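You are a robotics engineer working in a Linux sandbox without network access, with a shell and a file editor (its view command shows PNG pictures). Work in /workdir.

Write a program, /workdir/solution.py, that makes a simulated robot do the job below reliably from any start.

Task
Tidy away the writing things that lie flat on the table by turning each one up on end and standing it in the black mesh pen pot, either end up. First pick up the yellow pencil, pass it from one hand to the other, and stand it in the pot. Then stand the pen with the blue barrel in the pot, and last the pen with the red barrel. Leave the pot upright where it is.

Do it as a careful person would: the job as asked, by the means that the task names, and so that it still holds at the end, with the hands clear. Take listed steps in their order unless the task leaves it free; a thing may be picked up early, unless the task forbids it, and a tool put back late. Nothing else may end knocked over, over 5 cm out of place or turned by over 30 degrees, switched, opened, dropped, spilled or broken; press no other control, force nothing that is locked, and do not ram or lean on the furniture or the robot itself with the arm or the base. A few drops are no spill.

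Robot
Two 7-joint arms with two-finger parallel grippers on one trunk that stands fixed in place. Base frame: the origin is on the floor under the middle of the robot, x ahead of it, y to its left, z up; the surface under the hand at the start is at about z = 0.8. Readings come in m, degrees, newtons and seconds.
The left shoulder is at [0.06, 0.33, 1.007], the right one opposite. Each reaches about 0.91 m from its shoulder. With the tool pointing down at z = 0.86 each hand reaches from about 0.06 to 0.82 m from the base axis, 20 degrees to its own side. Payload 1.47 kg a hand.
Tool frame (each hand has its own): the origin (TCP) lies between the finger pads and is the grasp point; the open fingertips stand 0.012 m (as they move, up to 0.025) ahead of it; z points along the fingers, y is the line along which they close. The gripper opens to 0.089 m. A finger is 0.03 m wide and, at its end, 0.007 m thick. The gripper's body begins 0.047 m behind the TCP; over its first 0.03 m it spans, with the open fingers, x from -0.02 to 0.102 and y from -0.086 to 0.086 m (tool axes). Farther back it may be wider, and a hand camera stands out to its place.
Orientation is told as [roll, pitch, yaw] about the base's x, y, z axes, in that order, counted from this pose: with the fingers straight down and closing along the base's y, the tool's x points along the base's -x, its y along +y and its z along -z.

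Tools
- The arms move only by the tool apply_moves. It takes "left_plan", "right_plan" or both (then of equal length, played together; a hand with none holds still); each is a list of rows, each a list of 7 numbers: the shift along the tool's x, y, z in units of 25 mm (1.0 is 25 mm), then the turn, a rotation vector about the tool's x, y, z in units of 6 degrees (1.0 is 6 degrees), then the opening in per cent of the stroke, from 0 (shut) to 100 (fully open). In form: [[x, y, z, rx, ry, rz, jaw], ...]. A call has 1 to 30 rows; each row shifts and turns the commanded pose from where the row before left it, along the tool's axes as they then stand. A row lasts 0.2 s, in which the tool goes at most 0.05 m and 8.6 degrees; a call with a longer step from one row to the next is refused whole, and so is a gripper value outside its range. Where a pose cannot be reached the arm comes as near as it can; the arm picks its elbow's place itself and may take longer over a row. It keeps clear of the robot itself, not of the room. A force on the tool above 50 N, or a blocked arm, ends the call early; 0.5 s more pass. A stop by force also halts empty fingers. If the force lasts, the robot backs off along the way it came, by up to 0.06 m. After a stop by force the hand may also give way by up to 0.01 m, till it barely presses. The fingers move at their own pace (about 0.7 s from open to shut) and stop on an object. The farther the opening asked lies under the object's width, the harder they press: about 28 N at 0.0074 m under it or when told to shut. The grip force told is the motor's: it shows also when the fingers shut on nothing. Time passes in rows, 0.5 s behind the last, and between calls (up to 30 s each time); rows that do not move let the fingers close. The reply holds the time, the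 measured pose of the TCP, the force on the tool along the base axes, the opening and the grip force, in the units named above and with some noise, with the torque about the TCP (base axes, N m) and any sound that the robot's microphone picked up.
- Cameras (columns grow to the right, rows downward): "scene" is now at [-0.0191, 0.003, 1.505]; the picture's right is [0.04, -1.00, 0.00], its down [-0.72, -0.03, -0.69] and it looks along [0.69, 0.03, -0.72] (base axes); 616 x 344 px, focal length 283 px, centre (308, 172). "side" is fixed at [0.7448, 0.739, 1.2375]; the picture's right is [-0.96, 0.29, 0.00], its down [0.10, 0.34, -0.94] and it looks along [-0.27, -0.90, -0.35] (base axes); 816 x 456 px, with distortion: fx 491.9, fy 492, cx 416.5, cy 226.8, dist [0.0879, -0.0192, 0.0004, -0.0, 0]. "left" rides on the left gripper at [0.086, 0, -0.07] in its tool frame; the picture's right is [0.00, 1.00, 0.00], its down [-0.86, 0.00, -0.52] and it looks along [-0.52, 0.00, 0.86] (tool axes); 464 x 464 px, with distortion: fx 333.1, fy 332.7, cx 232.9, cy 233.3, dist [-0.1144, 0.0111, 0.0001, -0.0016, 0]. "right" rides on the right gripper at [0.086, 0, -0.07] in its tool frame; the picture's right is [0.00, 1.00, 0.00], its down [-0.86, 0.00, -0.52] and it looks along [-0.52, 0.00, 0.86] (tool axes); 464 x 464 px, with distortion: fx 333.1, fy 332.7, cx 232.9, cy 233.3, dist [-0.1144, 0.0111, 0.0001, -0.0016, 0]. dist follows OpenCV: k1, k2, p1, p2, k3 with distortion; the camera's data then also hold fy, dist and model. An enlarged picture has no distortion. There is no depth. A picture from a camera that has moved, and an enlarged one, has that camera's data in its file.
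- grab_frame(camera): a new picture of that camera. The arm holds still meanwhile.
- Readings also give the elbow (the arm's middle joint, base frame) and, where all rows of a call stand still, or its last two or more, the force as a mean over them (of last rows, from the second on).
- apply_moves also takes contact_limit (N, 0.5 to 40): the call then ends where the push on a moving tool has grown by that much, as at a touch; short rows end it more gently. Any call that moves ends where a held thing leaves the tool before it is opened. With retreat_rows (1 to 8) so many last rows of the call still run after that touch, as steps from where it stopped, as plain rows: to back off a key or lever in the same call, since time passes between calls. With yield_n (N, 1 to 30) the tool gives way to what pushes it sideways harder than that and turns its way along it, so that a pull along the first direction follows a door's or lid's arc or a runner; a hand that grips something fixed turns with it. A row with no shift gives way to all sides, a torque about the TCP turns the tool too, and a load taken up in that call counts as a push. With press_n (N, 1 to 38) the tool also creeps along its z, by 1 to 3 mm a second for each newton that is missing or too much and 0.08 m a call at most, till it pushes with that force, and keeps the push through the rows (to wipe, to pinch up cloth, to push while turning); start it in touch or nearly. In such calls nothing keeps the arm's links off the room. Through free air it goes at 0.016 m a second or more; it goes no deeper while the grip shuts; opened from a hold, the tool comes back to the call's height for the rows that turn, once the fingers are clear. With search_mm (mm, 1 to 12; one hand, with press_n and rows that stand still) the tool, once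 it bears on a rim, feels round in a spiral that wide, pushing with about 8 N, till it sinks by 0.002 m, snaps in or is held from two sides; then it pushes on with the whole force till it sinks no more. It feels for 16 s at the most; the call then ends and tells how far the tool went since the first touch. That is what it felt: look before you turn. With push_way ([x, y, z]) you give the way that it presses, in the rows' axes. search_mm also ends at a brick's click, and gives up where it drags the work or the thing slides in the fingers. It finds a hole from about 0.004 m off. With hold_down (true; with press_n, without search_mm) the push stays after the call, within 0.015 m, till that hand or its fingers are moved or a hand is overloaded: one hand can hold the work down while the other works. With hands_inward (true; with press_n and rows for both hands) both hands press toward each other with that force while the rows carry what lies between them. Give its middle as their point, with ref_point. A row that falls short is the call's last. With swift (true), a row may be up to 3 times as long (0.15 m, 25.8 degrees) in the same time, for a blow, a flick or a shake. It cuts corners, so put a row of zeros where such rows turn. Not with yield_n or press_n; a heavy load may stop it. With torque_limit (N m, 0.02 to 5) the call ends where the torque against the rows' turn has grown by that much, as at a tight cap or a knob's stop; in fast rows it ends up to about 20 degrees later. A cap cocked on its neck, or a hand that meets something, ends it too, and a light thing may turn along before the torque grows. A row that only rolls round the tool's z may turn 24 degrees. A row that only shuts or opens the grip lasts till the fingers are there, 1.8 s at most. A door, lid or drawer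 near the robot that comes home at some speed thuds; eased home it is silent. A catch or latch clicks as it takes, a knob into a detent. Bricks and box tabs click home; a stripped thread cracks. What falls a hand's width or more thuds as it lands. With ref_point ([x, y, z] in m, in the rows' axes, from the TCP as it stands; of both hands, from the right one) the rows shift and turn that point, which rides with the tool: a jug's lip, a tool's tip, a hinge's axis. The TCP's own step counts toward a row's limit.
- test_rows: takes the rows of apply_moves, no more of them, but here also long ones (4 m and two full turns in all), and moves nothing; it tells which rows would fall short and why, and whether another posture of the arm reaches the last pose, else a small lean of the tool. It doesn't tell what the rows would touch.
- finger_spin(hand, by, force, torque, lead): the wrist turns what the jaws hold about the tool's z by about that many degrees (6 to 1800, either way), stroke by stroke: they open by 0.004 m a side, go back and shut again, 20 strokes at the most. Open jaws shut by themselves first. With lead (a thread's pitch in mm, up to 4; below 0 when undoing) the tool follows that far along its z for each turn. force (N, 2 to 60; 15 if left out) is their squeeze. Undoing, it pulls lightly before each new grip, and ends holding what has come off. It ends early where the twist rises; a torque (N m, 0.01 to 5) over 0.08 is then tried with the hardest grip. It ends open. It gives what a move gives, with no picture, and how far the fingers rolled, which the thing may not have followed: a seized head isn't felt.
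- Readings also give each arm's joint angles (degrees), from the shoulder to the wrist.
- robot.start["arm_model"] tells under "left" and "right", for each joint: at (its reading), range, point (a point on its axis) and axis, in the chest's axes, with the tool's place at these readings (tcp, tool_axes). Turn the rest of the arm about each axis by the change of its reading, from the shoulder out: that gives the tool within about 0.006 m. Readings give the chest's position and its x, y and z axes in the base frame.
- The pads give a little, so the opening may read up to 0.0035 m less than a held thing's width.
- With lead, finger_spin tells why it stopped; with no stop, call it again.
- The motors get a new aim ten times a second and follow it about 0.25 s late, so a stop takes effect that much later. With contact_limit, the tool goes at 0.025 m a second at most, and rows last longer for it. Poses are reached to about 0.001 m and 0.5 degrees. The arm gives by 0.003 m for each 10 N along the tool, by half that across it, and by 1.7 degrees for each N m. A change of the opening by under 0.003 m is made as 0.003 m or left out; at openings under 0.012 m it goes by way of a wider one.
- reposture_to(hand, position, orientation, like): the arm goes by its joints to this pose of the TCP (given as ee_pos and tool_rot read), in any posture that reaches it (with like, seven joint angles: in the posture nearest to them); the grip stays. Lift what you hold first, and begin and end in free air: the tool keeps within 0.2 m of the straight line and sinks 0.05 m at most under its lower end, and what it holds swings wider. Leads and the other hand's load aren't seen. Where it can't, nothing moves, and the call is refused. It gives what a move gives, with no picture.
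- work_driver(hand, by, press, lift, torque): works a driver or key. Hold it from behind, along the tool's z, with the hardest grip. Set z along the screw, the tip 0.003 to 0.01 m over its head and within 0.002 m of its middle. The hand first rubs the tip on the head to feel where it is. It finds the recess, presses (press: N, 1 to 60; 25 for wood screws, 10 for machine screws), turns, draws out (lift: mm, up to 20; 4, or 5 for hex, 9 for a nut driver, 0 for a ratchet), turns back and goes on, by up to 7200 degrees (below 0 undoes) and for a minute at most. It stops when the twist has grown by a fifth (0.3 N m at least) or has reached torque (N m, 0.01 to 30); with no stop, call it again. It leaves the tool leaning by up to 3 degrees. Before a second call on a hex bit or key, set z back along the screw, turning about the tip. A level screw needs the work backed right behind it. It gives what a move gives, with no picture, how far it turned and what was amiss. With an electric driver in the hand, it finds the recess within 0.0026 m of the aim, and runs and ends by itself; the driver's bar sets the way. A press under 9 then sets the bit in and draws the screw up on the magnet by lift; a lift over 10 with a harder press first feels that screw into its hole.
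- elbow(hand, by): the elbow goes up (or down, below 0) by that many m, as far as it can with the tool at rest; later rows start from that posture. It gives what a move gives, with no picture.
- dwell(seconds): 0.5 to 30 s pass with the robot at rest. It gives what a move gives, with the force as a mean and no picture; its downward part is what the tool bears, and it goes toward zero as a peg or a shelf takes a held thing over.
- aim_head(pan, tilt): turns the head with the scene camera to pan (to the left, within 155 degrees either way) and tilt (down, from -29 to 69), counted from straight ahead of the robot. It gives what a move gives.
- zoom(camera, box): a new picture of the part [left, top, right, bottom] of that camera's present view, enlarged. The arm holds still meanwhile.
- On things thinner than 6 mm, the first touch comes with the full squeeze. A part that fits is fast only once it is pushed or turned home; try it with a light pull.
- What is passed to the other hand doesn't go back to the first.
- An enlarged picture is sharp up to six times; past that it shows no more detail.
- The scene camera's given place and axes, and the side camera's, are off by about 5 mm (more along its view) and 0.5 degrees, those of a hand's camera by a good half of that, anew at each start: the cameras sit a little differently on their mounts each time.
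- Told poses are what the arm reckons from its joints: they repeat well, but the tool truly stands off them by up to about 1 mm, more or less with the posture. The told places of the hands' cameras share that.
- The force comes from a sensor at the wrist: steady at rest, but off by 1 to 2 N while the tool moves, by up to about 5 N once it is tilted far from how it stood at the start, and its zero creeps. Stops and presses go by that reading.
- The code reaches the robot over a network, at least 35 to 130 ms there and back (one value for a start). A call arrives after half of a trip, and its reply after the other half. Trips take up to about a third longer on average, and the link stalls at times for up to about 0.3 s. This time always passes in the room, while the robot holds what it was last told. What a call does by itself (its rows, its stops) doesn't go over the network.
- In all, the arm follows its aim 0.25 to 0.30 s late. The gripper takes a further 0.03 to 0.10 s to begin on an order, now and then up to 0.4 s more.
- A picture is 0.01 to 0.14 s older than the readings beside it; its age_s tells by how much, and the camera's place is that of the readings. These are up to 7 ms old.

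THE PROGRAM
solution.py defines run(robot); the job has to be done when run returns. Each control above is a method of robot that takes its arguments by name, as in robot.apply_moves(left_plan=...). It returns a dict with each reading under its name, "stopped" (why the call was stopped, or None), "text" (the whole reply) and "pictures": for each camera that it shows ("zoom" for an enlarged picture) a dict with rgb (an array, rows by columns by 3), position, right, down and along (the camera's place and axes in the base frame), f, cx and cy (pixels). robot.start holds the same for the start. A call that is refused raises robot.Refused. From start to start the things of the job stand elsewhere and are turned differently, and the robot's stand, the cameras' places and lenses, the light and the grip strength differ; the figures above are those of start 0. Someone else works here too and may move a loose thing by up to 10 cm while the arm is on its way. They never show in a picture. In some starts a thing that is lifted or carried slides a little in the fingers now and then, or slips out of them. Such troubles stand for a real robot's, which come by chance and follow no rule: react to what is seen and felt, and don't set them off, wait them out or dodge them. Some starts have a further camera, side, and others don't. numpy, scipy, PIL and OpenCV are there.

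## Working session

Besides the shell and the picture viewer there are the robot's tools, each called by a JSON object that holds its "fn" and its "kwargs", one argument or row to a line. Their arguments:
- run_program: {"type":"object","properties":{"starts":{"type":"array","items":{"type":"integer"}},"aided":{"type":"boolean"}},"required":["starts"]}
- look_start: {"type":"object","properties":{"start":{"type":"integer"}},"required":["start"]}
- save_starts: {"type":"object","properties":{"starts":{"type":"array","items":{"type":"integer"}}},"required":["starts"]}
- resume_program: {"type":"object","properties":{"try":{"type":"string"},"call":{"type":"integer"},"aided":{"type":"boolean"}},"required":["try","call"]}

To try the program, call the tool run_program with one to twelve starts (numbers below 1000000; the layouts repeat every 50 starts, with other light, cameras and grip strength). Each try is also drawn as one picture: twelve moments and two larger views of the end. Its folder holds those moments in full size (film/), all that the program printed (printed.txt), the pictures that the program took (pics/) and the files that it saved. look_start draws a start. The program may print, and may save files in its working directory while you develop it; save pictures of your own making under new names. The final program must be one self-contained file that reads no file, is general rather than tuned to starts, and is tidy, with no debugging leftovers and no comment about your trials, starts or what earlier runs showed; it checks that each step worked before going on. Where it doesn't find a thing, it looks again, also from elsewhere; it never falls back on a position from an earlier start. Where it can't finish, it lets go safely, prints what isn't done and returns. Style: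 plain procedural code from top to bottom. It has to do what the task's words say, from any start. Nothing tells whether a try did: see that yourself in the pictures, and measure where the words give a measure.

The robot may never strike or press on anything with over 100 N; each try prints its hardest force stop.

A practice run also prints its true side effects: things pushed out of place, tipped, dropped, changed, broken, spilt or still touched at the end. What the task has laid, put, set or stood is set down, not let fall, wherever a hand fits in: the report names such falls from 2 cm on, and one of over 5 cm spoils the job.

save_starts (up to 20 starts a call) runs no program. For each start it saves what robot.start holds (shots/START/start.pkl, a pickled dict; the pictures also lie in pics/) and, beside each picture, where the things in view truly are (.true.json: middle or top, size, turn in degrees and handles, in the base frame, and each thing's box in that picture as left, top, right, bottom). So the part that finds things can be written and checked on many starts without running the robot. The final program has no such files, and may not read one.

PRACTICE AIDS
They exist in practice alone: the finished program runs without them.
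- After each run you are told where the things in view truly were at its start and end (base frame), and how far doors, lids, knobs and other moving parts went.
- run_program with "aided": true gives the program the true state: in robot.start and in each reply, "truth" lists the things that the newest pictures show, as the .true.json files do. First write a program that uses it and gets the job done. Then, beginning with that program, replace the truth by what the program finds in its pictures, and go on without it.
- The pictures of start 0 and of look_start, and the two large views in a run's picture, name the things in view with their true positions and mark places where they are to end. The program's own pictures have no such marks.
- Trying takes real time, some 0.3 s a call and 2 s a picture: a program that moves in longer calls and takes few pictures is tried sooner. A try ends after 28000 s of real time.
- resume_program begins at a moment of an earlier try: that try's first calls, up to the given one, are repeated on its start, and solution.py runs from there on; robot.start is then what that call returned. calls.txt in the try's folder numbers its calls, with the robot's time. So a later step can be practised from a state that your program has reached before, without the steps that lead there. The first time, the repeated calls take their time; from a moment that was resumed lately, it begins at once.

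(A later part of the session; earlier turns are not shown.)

```bash
cd /workdir; mkdir -p dev; cat > dev/summ.py <<'E'
import pickle,json,glob,os
import numpy as np
for i in sorted(int(x) for x in os.listdir('shots')):
    s=pickle.load(open(f'shots/{i}/start.pkl','rb'))
    th={}
    for f in glob.glob(f'shots/{i}/pics/*.true.json'):
        for t in json.load(open(f))['things']: th[t['name']]=t
    print(i,list(s['pictures']),s['left_ee_pos'],s['right_ee_pos'],s['left_tool_rot'],s['chest position'],s['head pan, tilt'])
    for n,t in th.items():
        if 'button' in n: continue
        print('    ',n,t['centre'],t.get('size'),t.get('yaw'),t.get('foot_top_z'))
E
python3 dev/summ.py
```

```text
0 ['scene', 'right', 'left', 'side'] [0.3576, 0.1598, 1.1284] [0.3746, -0.1129, 1.1111] [0.0, 0.0, 0.0] [-0.0001, 0.0001, 1.0068] [2.1, 46.0]
     pencil [0.618, 0.167, 0.804] [0.172, 0.008, 0.008] 76.0 [0.8, 0.808]
     pen pot [0.732, 0.156, 0.849] [0.08, 0.08, 0.098] -95.0 [0.8, 0.898]
     blue ballpoint pen [0.652, -0.016, 0.805] [0.13, 0.012, 0.01] -98.0 [0.8, 0.81]
     red ballpoint pen [0.546, -0.093, 0.805] [0.13, 0.012, 0.01] -76.0 [0.8, 0.81]
1 ['scene', 'right', 'left', 'side'] [0.3076, 0.6449, 1.1212] [0.3793, -0.0966, 1.1528] [0.0, 0.2, 0.0] [-0.0001, 0.0, 1.007] [-3.3, 38.6]
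     pencil [0.53, 0.383, 0.804] [0.172, 0.008, 0.008] 2.0 [0.8, 0.808]
     pen pot [0.689, 0.146, 0.849] [0.08, 0.08, 0.098] 106.0 [0.8, 0.898]
     blue ballpoint pen [0.646, -0.025, 0.805] [0.13, 0.012, 0.01] 28.0 [0.8, 0.81]
     red ballpoint pen [0.568, -0.13, 0.805] [0.13, 0.012, 0.01] -130.0 [0.8, 0.81]
     screen cloth [0.392, 0.84, 0.801] None None None
     lab request pad [0.556, 0.665, 0.805] [0.108, 0.14, 0.01] -84.0 [0.8, 0.81]
     teal clipboard latch [0.776, 0.002, 1.063] None None None
2 ['scene', 'right', 'left', 'side'] [0.3746, 0.1146, 1.16] [0.3638, -0.1452, 1.1315] [0.0, -0.1, 0.0] [-0.0001, 0.0001, 1.0071] [10.5, 55.5]
     pencil [0.597, 0.031, 0.804] [0.172, 0.008, 0.008] 8.0 [0.8, 0.808]
     pen pot [0.673, 0.122, 0.849] [0.08, 0.08, 0.098] -106.0 [0.8, 0.898]
     blue ballpoint pen [0.664, -0.063, 0.805] [0.13, 0.012, 0.01] -19.0 [0.8, 0.81]
     red ballpoint pen [0.488, -0.134, 0.805] [0.13, 0.012, 0.01] -175.0 [0.8, 0.81]
3 ['scene', 'right', 'left', 'side'] [0.3159, 0.6376, 1.1727] [0.3792, -0.0992, 1.1537] [0.0, -0.1, -0.1] [-0.0001, -0.0, 1.0069] [5.2, 42.5]
     pencil [0.739, 0.341, 0.804] [0.172, 0.008, 0.008] 113.0 [0.8, 0.808]
     pen pot [0.702, 0.129, 0.849] [0.08, 0.08, 0.098] 111.0 [0.8, 0.898]
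     blue ballpoint pen [0.62, -0.136, 0.805] [0.13, 0.012, 0.01] -28.0 [0.8, 0.81]
     red ballpoint pen [0.519, -0.002, 0.805] [0.13, 0.012, 0.01] -167.0 [0.8, 0.81]
     lab request pad [0.529, 0.665, 0.805] [0.108, 0.14, 0.01] -84.0 [0.8, 0.81]
     screen cloth [0.442, 0.84, 0.801] None None None
4 ['scene', 'right', 'left', 'side'] [0.4562, 0.6615, 1.0895] [0.3649, -0.1421, 1.2043] [0.1, -0.1, -0.1] [0.0001, 0.0001, 1.0071] [20.4, 51.9]
     pencil [0.781, 0.243, 0.804] [0.172, 0.008, 0.008] 163.0 [0.8, 0.808]
     pen pot [0.715, -0.059, 0.849] [0.08, 0.08, 0.098] 58.0 [0.8, 0.898]
     blue ballpoint pen [0.683, -0.165, 0.805] [0.13, 0.012, 0.01] 5.0 [0.8, 0.81]
     red ballpoint pen [0.534, -0.154, 0.805] [0.13, 0.012, 0.01] 92.0 [0.8, 0.81]
     screen cloth [0.442, 0.74, 0.801] None None None
     lab request pad [0.581, 0.565, 0.805] [0.108, 0.14, 0.01] -84.0 [0.8, 0.81]
     ink pad lid [0.694, 0.755, 0.814] None None None
     ink pad [0.696, 0.755, 0.805] [0.112, 0.074, 0.011] -90.0 [0.8, 0.811]
     rubber stamp [0.786, 0.635, 0.839] [0.062, 0.032, 0.078] -82.0 [0.8, 0.878]
     left top drawer [0.544, 0.602, 0.653] None None None
5 ['scene', 'right', 'left', 'side'] [0.3351, 0.6212, 1.1323] [0.3742, -0.1159, 1.1988] [0.0, 0.0, 0.0] [-0.0, -0.0001, 1.007] [2.1, 42.1]
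     pencil [0.739, 0.333, 0.804] [0.172, 0.008, 0.008] 84.0 [0.8, 0.808]
     pen pot [0.696, 0.028, 0.849] [0.08, 0.08, 0.098] -41.0 [0.8, 0.898]
     blue ballpoint pen [0.612, -0.082, 0.805] [0.13, 0.012, 0.01] -92.0 [0.8, 0.81]
     red ballpoint pen [0.437, -0.125, 0.805] [0.13, 0.012, 0.01] -166.0 [0.8, 0.81]
     screen cloth [0.392, 0.79, 0.801] None None None
     lab request pad [0.556, 0.615, 0.805] [0.108, 0.14, 0.01] -84.0 [0.8, 0.81]
     teal clipboard latch [0.776, -0.048, 1.063] None None None
6 ['scene', 'right', 'left', 'side'] [0.3414, 0.6152, 1.1235] [0.3665, -0.1385, 1.1368] [0.0, 0.0, 0.0] [-0.0001, 0.0002, 1.0071] [16.9, 41.1]
     pencil [0.793, 0.353, 0.804] [0.172, 0.008, 0.008] -126.0 [0.8, 0.808]
     pen pot [0.692, 0.025, 0.849] [0.08, 0.08, 0.098] -167.0 [0.8, 0.898]
     blue ballpoint pen [0.741, -0.079, 0.805] [0.13, 0.012, 0.01] 8.0 [0.8, 0.81]
     red ballpoint pen [0.607, -0.186, 0.805] [0.13, 0.012, 0.01] -78.0 [0.8, 0.81]
     screen cloth [0.442, 0.79, 0.801] None None None
     lab request pad [0.599, 0.615, 0.805] [0.108, 0.14, 0.01] -84.0 [0.8, 0.81]
7 ['scene', 'right', 'left', 'side'] [0.4588, 0.6576, 1.1218] [0.3374, -0.1983, 1.1385] [0.0, 0.0, 0.0] [-0.0001, -0.0, 1.007] [21.0, 58.6]
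     pencil [0.629, 0.193, 0.804] [0.172, 0.008, 0.008] 10.0 [0.8, 0.808]
     pen pot [0.674, -0.039, 0.849] [0.08, 0.08, 0.098] -82.0 [0.8, 0.898]
     blue ballpoint pen [0.648, -0.17, 0.805] [0.13, 0.012, 0.01] -26.0 [0.8, 0.81]
     red ballpoint pen [0.468, -0.142, 0.805] [0.13, 0.012, 0.01] -84.0 [0.8, 0.81]
     lab request pad [0.475, 0.577, 0.805] [0.108, 0.14, 0.01] -84.0 [0.8, 0.81]
     screen cloth [0.442, 0.79, 0.801] None None None
     ink pad lid [0.588, 0.767, 0.814] None None None
     ink pad [0.59, 0.767, 0.805] [0.112, 0.074, 0.011] -90.0 [0.8, 0.811]
     rubber stamp [0.68, 0.647, 0.839] [0.062, 0.032, 0.078] -82.0 [0.8, 0.878]
     surface cleaner bottle trigger [0.771, 0.807, 0.98] None None None
     surface cleaner bottle [0.775, 0.776, 0.912] [0.099, 0.052, 0.225] -82.0 [0.8, 1.025]
     visit form [0.495, -0.442, 0.8] None None None
8 ['scene', 'right', 'left', 'side'] [0.3524, 0.6039, 1.1583] [0.3715, -0.1237, 1.158] [0.0, 0.0, 0.0] [-0.0, -0.0001, 1.0071] [-6.7, 43.0]
     pencil [0.671, 0.302, 0.804] [0.172, 0.008, 0.008] 175.0 [0.8, 0.808]
     pen pot [0.722, -0.031, 0.849] [0.08, 0.08, 0.098] 56.0 [0.8, 0.898]
     blue ballpoint pen [0.83, -0.17, 0.805] [0.13, 0.012, 0.01] 92.0 [0.8, 0.81]
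     red ballpoint pen [0.622, -0.093, 0.805] [0.13, 0.012, 0.01] -108.0 [0.8, 0.81]
     screen cloth [0.492, 0.79, 0.801] None None None
     lab request pad [0.611, 0.615, 0.805] [0.108, 0.14, 0.01] -84.0 [0.8, 0.81]
9 ['scene', 'right', 'left', 'side'] [0.3466, 0.1809, 1.1934] [0.374, -0.117, 1.1592] [-0.2, 0.0, 0.0] [-0.0001, -0.0, 1.0069] [17.5, 44.5]
     pencil [0.709, 0.237, 0.804] [0.172, 0.008, 0.008] -107.0 [0.8, 0.808]
     pen pot [0.758, 0.022, 0.849] [0.08, 0.08, 0.098] -39.0 [0.8, 0.898]
     blue ballpoint pen [0.621, -0.118, 0.805] [0.13, 0.012, 0.01] 98.0 [0.8, 0.81]
     red ballpoint pen [0.581, -0.01, 0.805] [0.13, 0.012, 0.01] -173.0 [0.8, 0.81]
10 ['scene', 'right', 'left', 'side'] [0.3442, 0.1875, 1.2102] [0.3719, -0.1217, 1.144] [-0.4, 0.0, 0.4] [-0.0, -0.0, 1.007] [24.7, 48.7]
     pencil [0.553, 0.259, 0.804] [0.172, 0.008, 0.008] 58.0 [0.8, 0.808]
     pen pot [0.7, 0.035, 0.849] [0.08, 0.08, 0.098] 109.0 [0.8, 0.898]
     blue ballpoint pen [0.632, -0.102, 0.805] [0.13, 0.012, 0.01] -120.0 [0.8, 0.81]
     red ballpoint pen [0.483, -0.153, 0.805] [0.13, 0.012, 0.01] 131.0 [0.8, 0.81]
     teal clipboard latch [0.776, -0.048, 1.063] None None None
11 ['scene', 'right', 'left', 'side'] [0.3461, 0.183, 1.2076] [0.3718, -0.1223, 1.1225] [0.0, 0.0, 0.0] [-0.0001, -0.0001, 1.0071] [10.3, 31.7]
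     pencil [0.732, 0.386, 0.804] [0.172, 0.008, 0.008] 142.0 [0.8, 0.808]
     pen pot [0.772, 0.073, 0.849] [0.08, 0.08, 0.098] -129.0 [0.8, 0.898]
     blue ballpoint pen [0.766, -0.133, 0.805] [0.13, 0.012, 0.01] 23.0 [0.8, 0.81]
     red ballpoint pen [0.699, -0.041, 0.805] [0.13, 0.012, 0.01] 158.0 [0.8, 0.81]
12 ['scene', 'right', 'left', 'side'] [0.3346, 0.6217, 1.1326] [0.3805, -0.0945, 1.2072] [-0.2, -0.1, 0.0] [0.0, -0.0002, 1.007] [10.1, 55.3]
     pencil [0.742, 0.214, 0.804] [0.172, 0.008, 0.008] 124.0 [0.8, 0.808]
     pen pot [0.612, 0.04, 0.849] [0.08, 0.08, 0.098] -45.0 [0.8, 0.898]
     blue ballpoint pen [0.528, -0.106, 0.805] [0.13, 0.012, 0.01] 149.0 [0.8, 0.81]
     red ballpoint pen [0.517, 0.023, 0.805] [0.13, 0.012, 0.01] 73.0 [0.8, 0.81]
     lab request pad [0.504, 0.665, 0.805] [0.108, 0.14, 0.01] -84.0 [0.8, 0.81]
     screen cloth [0.442, 0.84, 0.801] None None None
13 ['scene', 'right', 'left', 'side'] [0.3107, 0.6423, 1.1362] [0.3789, -0.0989, 1.1548] [0.0, 0.0, 0.0] [0.0, 0.0, 1.007] [18.8, 43.3]
     pencil [0.6, 0.386, 0.804] [0.172, 0.008, 0.008] -60.0 [0.8, 0.808]
     pen pot [0.795, 0.088, 0.849] [0.08, 0.08, 0.098] -33.0 [0.8, 0.898]
     blue ballpoint pen [0.627, -0.134, 0.805] [0.13, 0.012, 0.01] -176.0 [0.8, 0.81]
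     red ballpoint pen [0.603, 0.045, 0.805] [0.13, 0.012, 0.01] 124.0 [0.8, 0.81]
     screen cloth [0.492, 0.84, 0.801] None None None
14 ['scene', 'right', 'left', 'side'] [0.3033, 0.2479, 1.173] [0.3887, -0.0475, 1.1922] [0.0, 0.1, 0.0] [-0.0, 0.0001, 1.0071] [24.4, 46.6]
     pencil [0.487, 0.451, 0.804] [0.172, 0.008, 0.008] -22.0 [0.8, 0.808]
     pen pot [0.556, 0.039, 0.849] [0.08, 0.08, 0.098] 153.0 [0.8, 0.898]
     blue ballpoint pen [0.581, -0.053, 0.805] [0.13, 0.012, 0.01] 170.0 [0.8, 0.81]
     red ballpoint pen [0.447, -0.024, 0.805] [0.13, 0.012, 0.01] 114.0 [0.8, 0.81]
     teal clipboard latch [0.776, 0.002, 1.063] None None None
15 ['scene', 'right', 'left', 'side'] [0.3586, 0.1575, 1.2061] [0.3582, -0.1591, 1.1648] [-0.1, 0.0, 0.0] [0.0, 0.0, 1.0072] [-4.7, 33.4]
     pencil [0.719, 0.264, 0.804] [0.172, 0.008, 0.008] -87.0 [0.8, 0.808]
     pen pot [0.774, 0.061, 0.849] [0.08, 0.08, 0.098] 117.0 [0.8, 0.898]
     blue ballpoint pen [0.804, -0.171, 0.805] [0.13, 0.012, 0.01] -150.0 [0.8, 0.81]
     red ballpoint pen [0.606, -0.105, 0.805] [0.13, 0.012, 0.01] -44.0 [0.8, 0.81]
16 ['scene', 'right', 'left', 'side'] [0.3538, 0.168, 1.202] [0.3676, -0.1347, 1.2147] [0.1, 0.0, 0.0] [-0.0, -0.0, 1.0071] [-13.7, 45.9]
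     pencil [0.642, 0.156, 0.804] [0.172, 0.008, 0.008] -153.0 [0.8, 0.808]
     pen pot [0.66, 0.05, 0.849] [0.08, 0.08, 0.098] 11.0 [0.8, 0.898]
     blue ballpoint pen [0.561, -0.198, 0.805] [0.13, 0.012, 0.01] 97.0 [0.8, 0.81]
     red ballpoint pen [0.374, -0.086, 0.805] [0.13, 0.012, 0.01] 66.0 [0.8, 0.81]
     teal clipboard latch [0.776, -0.098, 1.063] None None None
17 ['scene', 'right', 'left', 'side'] [0.333, 0.2057, 1.1538] [0.3759, -0.109, 1.1683] [0.1, -0.1, 0.0] [-0.0, -0.0001, 1.0071] [-7.4, 36.4]
     pencil [0.571, 0.361, 0.804] [0.172, 0.008, 0.008] -37.0 [0.8, 0.808]
     pen pot [0.734, 0.09, 0.849] [0.08, 0.08, 0.098] 40.0 [0.8, 0.898]
     blue ballpoint pen [0.672, -0.034, 0.805] [0.13, 0.012, 0.01] -164.0 [0.8, 0.81]
     red ballpoint pen [0.498, -0.042, 0.805] [0.13, 0.012, 0.01] 130.0 [0.8, 0.81]
18 ['scene', 'right', 'left', 'side'] [0.3535, 0.6028, 1.1177] [0.3629, -0.1473, 1.1441] [-0.1, -0.1, 0.1] [-0.0, -0.0001, 1.007] [-17.0, 43.7]
     pencil [0.807, 0.253, 0.804] [0.172, 0.008, 0.008] 6.0 [0.8, 0.808]
     pen pot [0.601, -0.005, 0.849] [0.08, 0.08, 0.098] 113.0 [0.8, 0.898]
     blue ballpoint pen [0.621, -0.179, 0.805] [0.13, 0.012, 0.01] 144.0 [0.8, 0.81]
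     red ballpoint pen [0.458, -0.071, 0.805] [0.13, 0.012, 0.01] -162.0 [0.8, 0.81]
     lab request pad [0.522, 0.615, 0.805] [0.108, 0.14, 0.01] -84.0 [0.8, 0.81]
     screen cloth [0.442, 0.79, 0.801] None None None
19 ['scene', 'right', 'left', 'side'] [0.3543, 0.1663, 1.1926] [0.3757, -0.1106, 1.1874] [0.1, 0.1, 0.0] [0.0001, -0.0001, 1.007] [3.5, 35.0]
     pencil [0.679, 0.241, 0.804] [0.172, 0.008, 0.008] 125.0 [0.8, 0.808]
     pen pot [0.76, 0.063, 0.849] [0.08, 0.08, 0.098] -122.0 [0.8, 0.898]
     blue ballpoint pen [0.728, -0.073, 0.805] [0.13, 0.012, 0.01] 130.0 [0.8, 0.81]
     red ballpoint pen [0.529, 0.041, 0.805] [0.13, 0.012, 0.01] 137.0 [0.8, 0.81]
20 ['scene', 'right', 'left', 'side'] [0.3335, 0.2049, 1.1461] [0.3797, -0.0951, 1.1121] [-0.1, 0.0, 0.0] [0.0001, -0.0001, 1.007] [27.4, 55.5]
     pencil [0.481, 0.355, 0.804] [0.172, 0.008, 0.008] -27.0 [0.8, 0.808]
     pen pot [0.593, 0.04, 0.849] [0.08, 0.08, 0.098] 16.0 [0.8, 0.898]
     blue ballpoint pen [0.715, -0.111, 0.805] [0.13, 0.012, 0.01] -89.0 [0.8, 0.81]
     red ballpoint pen [0.484, -0.102, 0.805] [0.13, 0.012, 0.01] -139.0 [0.8, 0.81]
     teal clipboard latch [0.776, -0.048, 1.063] None None None
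     teal clipboard lid [0.765, -0.025, 0.941] None None None
21 ['scene', 'right', 'left', 'side'] [0.3648, 0.1426, 1.1375] [0.3549, -0.1648, 1.1338] [0.0, 0.0, 0.0] [0.0001, -0.0, 1.0069] [18.4, 41.7]
     pencil [0.634, 0.161, 0.804] [0.172, 0.008, 0.008] -34.0 [0.8, 0.808]
     pen pot [0.714, 0.022, 0.849] [0.08, 0.08, 0.098] -104.0 [0.8, 0.898]
     blue ballpoint pen [0.539, -0.117, 0.805] [0.13, 0.012, 0.01] 61.0 [0.8, 0.81]
     red ballpoint pen [0.436, -0.026, 0.805] [0.13, 0.012, 0.01] 112.0 [0.8, 0.81]
     visit form [0.495, -0.392, 0.8] None None None
22 ['scene', 'right', 'left', 'side'] [0.3605, 0.1538, 1.1941] [0.3733, -0.1186, 1.1267] [0.0, 0.0, 0.0] [0.0001, 0.0001, 1.007] [6.0, 40.8]
     pencil [0.777, 0.255, 0.804] [0.172, 0.008, 0.008] 81.0 [0.8, 0.808]
     pen pot [0.703, -0.024, 0.849] [0.08, 0.08, 0.098] 1.0 [0.8, 0.898]
     blue ballpoint pen [0.718, -0.14, 0.805] [0.13, 0.012, 0.01] 160.0 [0.8, 0.81]
     red ballpoint pen [0.552, -0.065, 0.805] [0.13, 0.012, 0.01] -139.0 [0.8, 0.81]
23 ['scene', 'right', 'left', 'side'] [0.3694, 0.1288, 1.179] [0.3318, -0.2081, 1.1556] [0.1, 0.0, -0.1] [-0.0, 0.0, 1.007] [4.0, 40.5]
     pencil [0.672, 0.297, 0.804] [0.172, 0.008, 0.008] 118.0 [0.8, 0.808]
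     pen pot [0.703, -0.092, 0.849] [0.08, 0.08, 0.098] 20.0 [0.8, 0.898]
     blue ballpoint pen [0.649, -0.227, 0.805] [0.13, 0.012, 0.01] -69.0 [0.8, 0.81]
     red ballpoint pen [0.49, -0.176, 0.805] [0.13, 0.012, 0.01] -91.0 [0.8, 0.81]
24 ['scene', 'right', 'left', 'side'] [0.3575, 0.1602, 1.1919] [0.3671, -0.1368, 1.1619] [0.0, 0.0, 0.0] [0.0001, -0.0001, 1.007] [3.7, 46.4]
     pencil [0.616, 0.337, 0.804] [0.172, 0.008, 0.008] -105.0 [0.8, 0.808]
     pen pot [0.488, 0.03, 0.849] [0.08, 0.08, 0.098] -6.0 [0.8, 0.898]
     blue ballpoint pen [0.557, -0.146, 0.805] [0.13, 0.012, 0.01] -8.0 [0.8, 0.81]
     red ballpoint pen [0.346, -0.131, 0.805] [0.13, 0.012, 0.01] 56.0 [0.8, 0.81]
     teal clipboard latch [0.776, -0.048, 1.063] None None None
25 ['scene', 'right', 'left', 'side'] [0.3729, 0.1206, 1.189] [0.3634, -0.1457, 1.1426] [0.0, -0.1, 0.0] [-0.0001, 0.0, 1.007] [-6.6, 36.8]
     pencil [0.604, 0.09, 0.804] [0.172, 0.008, 0.008] -85.0 [0.8, 0.808]
     pen pot [0.723, 0.045, 0.849] [0.08, 0.08, 0.098] -169.0 [0.8, 0.898]
     blue ballpoint pen [0.723, -0.11, 0.805] [0.13, 0.012, 0.01] 77.0 [0.8, 0.81]
     red ballpoint pen [0.53, -0.1, 0.805] [0.13, 0.012, 0.01] 53.0 [0.8, 0.81]
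26 ['scene', 'right', 'left', 'side'] [0.3542, 0.6019, 1.142] [0.3452, -0.1853, 1.1472] [0.0, 0.0, 0.0] [-0.0001, -0.0001, 1.007] [-7.2, 38.0]
     pencil [0.709, 0.199, 0.804] [0.172, 0.008, 0.008] 82.0 [0.8, 0.808]
     pen pot [0.707, -0.018, 0.849] [0.08, 0.08, 0.098] -9.0 [0.8, 0.898]
     blue ballpoint pen [0.632, -0.097, 0.805] [0.13, 0.012, 0.01] -171.0 [0.8, 0.81]
     red ballpoint pen [0.473, -0.089, 0.805] [0.13, 0.012, 0.01] 4.0 [0.8, 0.81]
     lab request pad [0.475, 0.537, 0.805] [0.108, 0.14, 0.01] -84.0 [0.8, 0.81]
     screen cloth [0.442, 0.74, 0.801] None None None
     ink pad lid [0.588, 0.727, 0.814] None None None
     ink pad [0.59, 0.727, 0.805] [0.112, 0.074, 0.011] -90.0 [0.8, 0.811]
27 ['scene', 'right', 'left', 'side'] [0.3586, 0.1565, 1.1534] [0.3668, -0.1378, 1.1437] [0.0, 0.1, -0.1] [0.0001, 0.0001, 1.0071] [24.7, 46.6]
     pencil [0.554, 0.13, 0.804] [0.172, 0.008, 0.008] -96.0 [0.8, 0.808]
     pen pot [0.725, 0.107, 0.849] [0.08, 0.08, 0.098] 111.0 [0.8, 0.898]
     blue ballpoint pen [0.777, -0.109, 0.805] [0.13, 0.012, 0.01] 78.0 [0.8, 0.81]
     red ballpoint pen [0.563, -0.049, 0.805] [0.13, 0.012, 0.01] -133.0 [0.8, 0.81]
28 ['scene', 'right', 'left', 'side'] [0.3777, 0.1035, 1.1948] [0.3353, -0.2017, 1.2137] [0.0, 0.0, 0.0] [0.0, -0.0001, 1.0071] [-22.4, 44.5]
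     pencil [0.453, 0.037, 0.804] [0.172, 0.008, 0.008] 177.0 [0.8, 0.808]
     pen pot [0.619, 0.021, 0.849] [0.08, 0.08, 0.098] 41.0 [0.8, 0.898]
     blue ballpoint pen [0.617, -0.127, 0.805] [0.13, 0.012, 0.01] -87.0 [0.8, 0.81]
     red ballpoint pen [0.493, -0.11, 0.805] [0.13, 0.012, 0.01] -160.0 [0.8, 0.81]
     teal clipboard latch [0.776, -0.048, 1.063] None None None
29 ['scene', 'right', 'left', 'side'] [0.3292, 0.2124, 1.1506] [0.3814, -0.0885, 1.1217] [0.0, 0.0, 0.0] [-0.0001, -0.0002, 1.007] [3.3, 49.2]
     pencil [0.521, 0.292, 0.804] [0.172, 0.008, 0.008] -17.0 [0.8, 0.808]
     pen pot [0.666, 0.103, 0.849] [0.08, 0.08, 0.098] 85.0 [0.8, 0.898]
     blue ballpoint pen [0.699, -0.068, 0.805] [0.13, 0.012, 0.01] -61.0 [0.8, 0.81]
     red ballpoint pen [0.518, -0.11, 0.805] [0.13, 0.012, 0.01] 175.0 [0.8, 0.81]
     teal clipboard latch [0.776, -0.048, 1.063] None None None
     teal clipboard lid [0.765, -0.025, 0.941] None None None
30 ['scene', 'right', 'left', 'side'] [0.3492, 0.1772, 1.1799] [0.3618, -0.1495, 1.1131] [0.1, 0.0, -0.1] [0.0002, 0.0, 1.007] [-6.9, 48.0]
     pencil [0.641, 0.327, 0.804] [0.172, 0.008, 0.008] -92.0 [0.8, 0.808]
     pen pot [0.632, -0.065, 0.849] [0.08, 0.08, 0.098] 99.0 [0.8, 0.898]
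     blue ballpoint pen [0.74, -0.079, 0.805] [0.13, 0.012, 0.01] 48.0 [0.8, 0.81]
     red ballpoint pen [0.525, -0.157, 0.805] [0.13, 0.012, 0.01] -112.0 [0.8, 0.81]
31 ['scene', 'right', 'left', 'side'] [0.3333, 0.2056, 1.1436] [0.3797, -0.0967, 1.1647] [0.0, 0.0, 0.0] [0.0, 0.0001, 1.0072] [9.0, 44.9]
     pencil [0.766, 0.247, 0.804] [0.172, 0.008, 0.008] -26.0 [0.8, 0.808]
     pen pot [0.727, 0.104, 0.849] [0.08, 0.08, 0.098] -49.0 [0.8, 0.898]
     blue ballpoint pen [0.734, -0.045, 0.805] [0.13, 0.012, 0.01] 164.0 [0.8, 0.81]
     red ballpoint pen [0.588, 0.031, 0.805] [0.13, 0.012, 0.01] 154.0 [0.8, 0.81]
32 ['scene', 'right', 'left', 'side'] [0.3188, 0.2285, 1.2175] [0.3846, -0.0741, 1.1432] [0.1, -0.1, -0.1] [-0.0001, -0.0, 1.007] [26.2, 44.3]
     pencil [0.539, 0.403, 0.804] [0.172, 0.008, 0.008] 139.0 [0.8, 0.808]
     pen pot [0.713, 0.197, 0.849] [0.08, 0.08, 0.098] 56.0 [0.8, 0.898]
     blue ballpoint pen [0.708, -0.085, 0.805] [0.13, 0.012, 0.01] -140.0 [0.8, 0.81]
     red ballpoint pen [0.561, -0.069, 0.805] [0.13, 0.012, 0.01] -33.0 [0.8, 0.81]
33 ['scene', 'right', 'left', 'side'] [0.3689, 0.1319, 1.1936] [0.3634, -0.1445, 1.2024] [0.0, 0.0, 0.0] [0.0, 0.0, 1.007] [-4.4, 46.8]
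     pencil [0.78, 0.178, 0.804] [0.172, 0.008, 0.008] 74.0 [0.8, 0.808]
     pen pot [0.713, 0.009, 0.849] [0.08, 0.08, 0.098] -46.0 [0.8, 0.898]
     blue ballpoint pen [0.625, -0.179, 0.805] [0.13, 0.012, 0.01] 92.0 [0.8, 0.81]
     red ballpoint pen [0.512, -0.146, 0.805] [0.13, 0.012, 0.01] -72.0 [0.8, 0.81]
34 ['scene', 'right', 'left', 'side'] [0.3565, 0.162, 1.1415] [0.3563, -0.163, 1.1096] [0.0, 0.0, 0.0] [0.0002, -0.0001, 1.0072] [8.7, 46.4]
     pencil [0.468, 0.27, 0.804] [0.172, 0.008, 0.008] 168.0 [0.8, 0.808]
     pen pot [0.599, -0.002, 0.849] [0.08, 0.08, 0.098] 148.0 [0.8, 0.898]
     blue ballpoint pen [0.543, -0.207, 0.805] [0.13, 0.012, 0.01] -30.0 [0.8, 0.81]
     red ballpoint pen [0.418, -0.088, 0.805] [0.13, 0.012, 0.01] -115.0 [0.8, 0.81]
     teal clipboard latch [0.776, -0.098, 1.063] None None None
35 ['scene', 'right', 'left', 'side'] [0.3529, 0.1703, 1.1258] [0.3608, -0.1519, 1.1599] [0.0, 0.0, 0.0] [0.0, -0.0001, 1.007] [-3.6, 52.8]
     pencil [0.515, 0.195, 0.804] [0.172, 0.008, 0.008] 112.0 [0.8, 0.808]
     pen pot [0.672, 0.051, 0.849] [0.08, 0.08, 0.098] -152.0 [0.8, 0.898]
     blue ballpoint pen [0.525, -0.041, 0.805] [0.13, 0.012, 0.01] 96.0 [0.8, 0.81]
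     red ballpoint pen [0.446, -0.004, 0.805] [0.13, 0.012, 0.01] -108.0 [0.8, 0.81]
36 ['scene', 'right', 'left', 'side'] [0.3498, 0.1756, 1.1924] [0.359, -0.1565, 1.2137] [0.0, 0.0, 0.0] [-0.0002, 0.0001, 1.007] [-11.3, 40.5]
     pencil [0.735, 0.214, 0.804] [0.172, 0.008, 0.008] 47.0 [0.8, 0.808]
     pen pot [0.728, -0.018, 0.849] [0.08, 0.08, 0.098] -71.0 [0.8, 0.898]
     blue ballpoint pen [0.748, -0.127, 0.805] [0.13, 0.012, 0.01] -6.0 [0.8, 0.81]
     red ballpoint pen [0.585, -0.052, 0.805] [0.13, 0.012, 0.01] 118.0 [0.8, 0.81]
37 ['scene', 'right', 'left', 'side'] [0.374, 0.1173, 1.1382] [0.3487, -0.1774, 1.1513] [0.0, 0.1, 0.1] [0.0001, 0.0, 1.007] [18.3, 51.8]
     pencil [0.508, 0.004, 0.804] [0.172, 0.008, 0.008] -76.0 [0.8, 0.808]
     pen pot [0.66, 0.046, 0.849] [0.08, 0.08, 0.098] 157.0 [0.8, 0.898]
     blue ballpoint pen [0.763, -0.085, 0.805] [0.13, 0.012, 0.01] -57.0 [0.8, 0.81]
     red ballpoint pen [0.608, -0.167, 0.805] [0.13, 0.012, 0.01] 97.0 [0.8, 0.81]
38 ['scene', 'right', 'left', 'side'] [0.3439, 0.1862, 1.1735] [0.3773, -0.1053, 1.1632] [0.0, 0.0, -0.1] [-0.0001, -0.0, 1.0071] [19.6, 57.3]
     pencil [0.55, 0.364, 0.804] [0.172, 0.008, 0.008] -127.0 [0.8, 0.808]
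     pen pot [0.669, 0.043, 0.849] [0.08, 0.08, 0.098] 147.0 [0.8, 0.898]
     blue ballpoint pen [0.501, -0.169, 0.805] [0.13, 0.012, 0.01] -31.0 [0.8, 0.81]
     red ballpoint pen [0.453, -0.102, 0.805] [0.13, 0.012, 0.01] -2.0 [0.8, 0.81]
     teal clipboard latch [0.776, -0.048, 1.063] None None None
39 ['scene', 'right', 'left', 'side'] [0.3714, 0.1255, 1.1405] [0.3426, -0.1902, 1.1912] [0.0, 0.0, 0.0] [0.0001, -0.0, 1.0069] [0.3, 40.0]
     pencil [0.608, 0.131, 0.804] [0.172, 0.008, 0.008] -106.0 [0.8, 0.808]
     pen pot [0.763, -0.056, 0.849] [0.08, 0.08, 0.098] 90.0 [0.8, 0.898]
     blue ballpoint pen [0.661, -0.155, 0.805] [0.13, 0.012, 0.01] -47.0 [0.8, 0.81]
     red ballpoint pen [0.538, -0.121, 0.805] [0.13, 0.012, 0.01] 31.0 [0.8, 0.81]
```

```bash
cd /workdir; cat > dev/mont.py <<'E'
import pickle,sys,cv2,numpy as np
cam=sys.argv[1]; ids=[int(x) for x in sys.argv[4:]]; cols=int(sys.argv[2])
ims=[]
for i in ids:
    s=pickle.load(open(f'shots/{i}/start.pkl','rb'))
    im=s['pictures'][cam]['rgb'].copy()
    cv2.putText(im,str(i),(5,25),0,0.9,(255,255,0),2)
    ims.append(im)
    print(i,im.shape,s['pictures'][cam]['f'],s['pictures'][cam]['position'],s['pictures'][cam].get('dist'))
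H=max(i.shape[0] for i in ims);W=max(i.shape[1] for i in ims)
rows=(len(ims)+cols-1)//cols
out=np.zeros((rows*H,cols*W,3),np.uint8)
for k,im in enumerate(ims):
    out[k//cols*H:k//cols*H+im.shape[0],k%cols*W:k%cols*W+im.shape[1]]=im
cv2.imwrite(sys.argv[3],out[:,:,::-1])
E
python3 dev/mont.py scene 3 dev/m1.png 1 2 3 4 5 6 7 8 9 10 11 12; python3 dev/mont.py side 2 dev/m2.png 1 2 4 6 8 13 18 24;  python3 dev/mont.py right 4 dev/m3.png 1 2 3 4 5 6 7 8 9 10 11 12
```

```text
1 (344, 616, 3) 233.8 [-0.0134 -0.0051  1.5162] None
2 (344, 616, 3) 273.8 [-0.0297  0.0134  1.492 ] None
3 (344, 616, 3) 262.4 [-0.0164  0.0078  1.5103] None
4 (344, 616, 3) 205.8 [-0.0295  0.0269  1.4968] None
5 (344, 616, 3) 278.6 [-0.0158  0.0032  1.5109] None
6 (344, 616, 3) 209.9 [-0.0188  0.0253  1.5124] None
7 (344, 616, 3) 215.1 [-0.0365  0.0251  1.4882] None
8 (344, 616, 3) 278.9 [-0.0171 -0.0099  1.5094] None
9 (344, 616, 3) 235.2 [-0.0217  0.0254  1.5073] None
10 (344, 616, 3) 223.4 [-0.0288  0.0337  1.5013] None
11 (344, 616, 3) 256.0 [-0.0108  0.0166  1.5272] None
12 (344, 616, 3) 221.6 [-0.0294  0.0129  1.4923] None
1 (456, 816, 3) 453.2 [ 0.6215 -0.6296  1.3254] [ 0.0879 -0.0192  0.0004 -0.      0.    ]
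2 (456, 816, 3) 542.5 [ 0.0593 -0.6005  1.2438] [ 0.0879 -0.0192  0.0004 -0.      0.    ]
4 (456, 816, 3) 464.2 [ 0.684  -0.6767  1.2499] [ 0.0879 -0.0192  0.0004 -0.      0.    ]
6 (456, 816, 3) 604.8 [0.7372 1.1155 1.1865] [ 0.0879 -0.0192  0.0004 -0.      0.    ]
8 (456, 816, 3) 604.8 [0.8743 1.3615 1.5523] [ 0.0879 -0.0192  0.0004 -0.      0.    ]
13 (456, 816, 3) 513.3 [ 0.5886 -0.698   1.1778] [ 0.0879 -0.0192  0.0004 -0.      0.    ]
18 (456, 816, 3) 604.8 [0.8977 1.0184 1.2378] [ 0.0879 -0.0192  0.0004 -0.      0.    ]
24 (456, 816, 3) 458.8 [0.723  0.8729 1.2832] [ 0.0879 -0.0192  0.0004 -0.      0.    ]
1 (464, 464, 3) 333.1 [ 0.294  -0.0969  1.222 ] [-1.144e-01  1.110e-02  1.000e-04 -1.600e-03  0.000e+00]
2 (464, 464, 3) 333.1 [ 0.2781 -0.1454  1.2006] [-1.144e-01  1.110e-02  1.000e-04 -1.600e-03  0.000e+00]
3 (464, 464, 3) 333.1 [ 0.2932 -0.0992  1.2228] [-1.144e-01  1.110e-02  1.000e-04 -1.600e-03  0.000e+00]
4 (464, 464, 3) 333.1 [ 0.2792 -0.1424  1.2736] [-1.144e-01  1.110e-02  1.000e-04 -1.600e-03  0.000e+00]
5 (464, 464, 3) 333.1 [ 0.2881 -0.1165  1.2677] [-1.144e-01  1.110e-02  1.000e-04 -1.600e-03  0.000e+00]
6 (464, 464, 3) 333.1 [ 0.2805 -0.1392  1.206 ] [-1.144e-01  1.110e-02  1.000e-04 -1.600e-03  0.000e+00]
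7 (464, 464, 3) 333.1 [ 0.2519 -0.1989  1.2078] [-1.144e-01  1.110e-02  1.000e-04 -1.600e-03  0.000e+00]
8 (464, 464, 3) 333.1 [ 0.2858 -0.1243  1.2272] [-1.144e-01  1.110e-02  1.000e-04 -1.600e-03  0.000e+00]
9 (464, 464, 3) 333.1 [ 0.2884 -0.1173  1.2287] [-1.144e-01  1.110e-02  1.000e-04 -1.600e-03  0.000e+00]
10 (464, 464, 3) 333.1 [ 0.2863 -0.1221  1.2132] [-1.144e-01  1.110e-02  1.000e-04 -1.600e-03  0.000e+00]
11 (464, 464, 3) 333.1 [ 0.286  -0.123   1.1917] [-1.144e-01  1.110e-02  1.000e-04 -1.600e-03  0.000e+00]
12 (464, 464, 3) 333.1 [ 0.2947 -0.095   1.2764] [-1.144e-01  1.110e-02  1.000e-04 -1.600e-03  0.000e+00]
```

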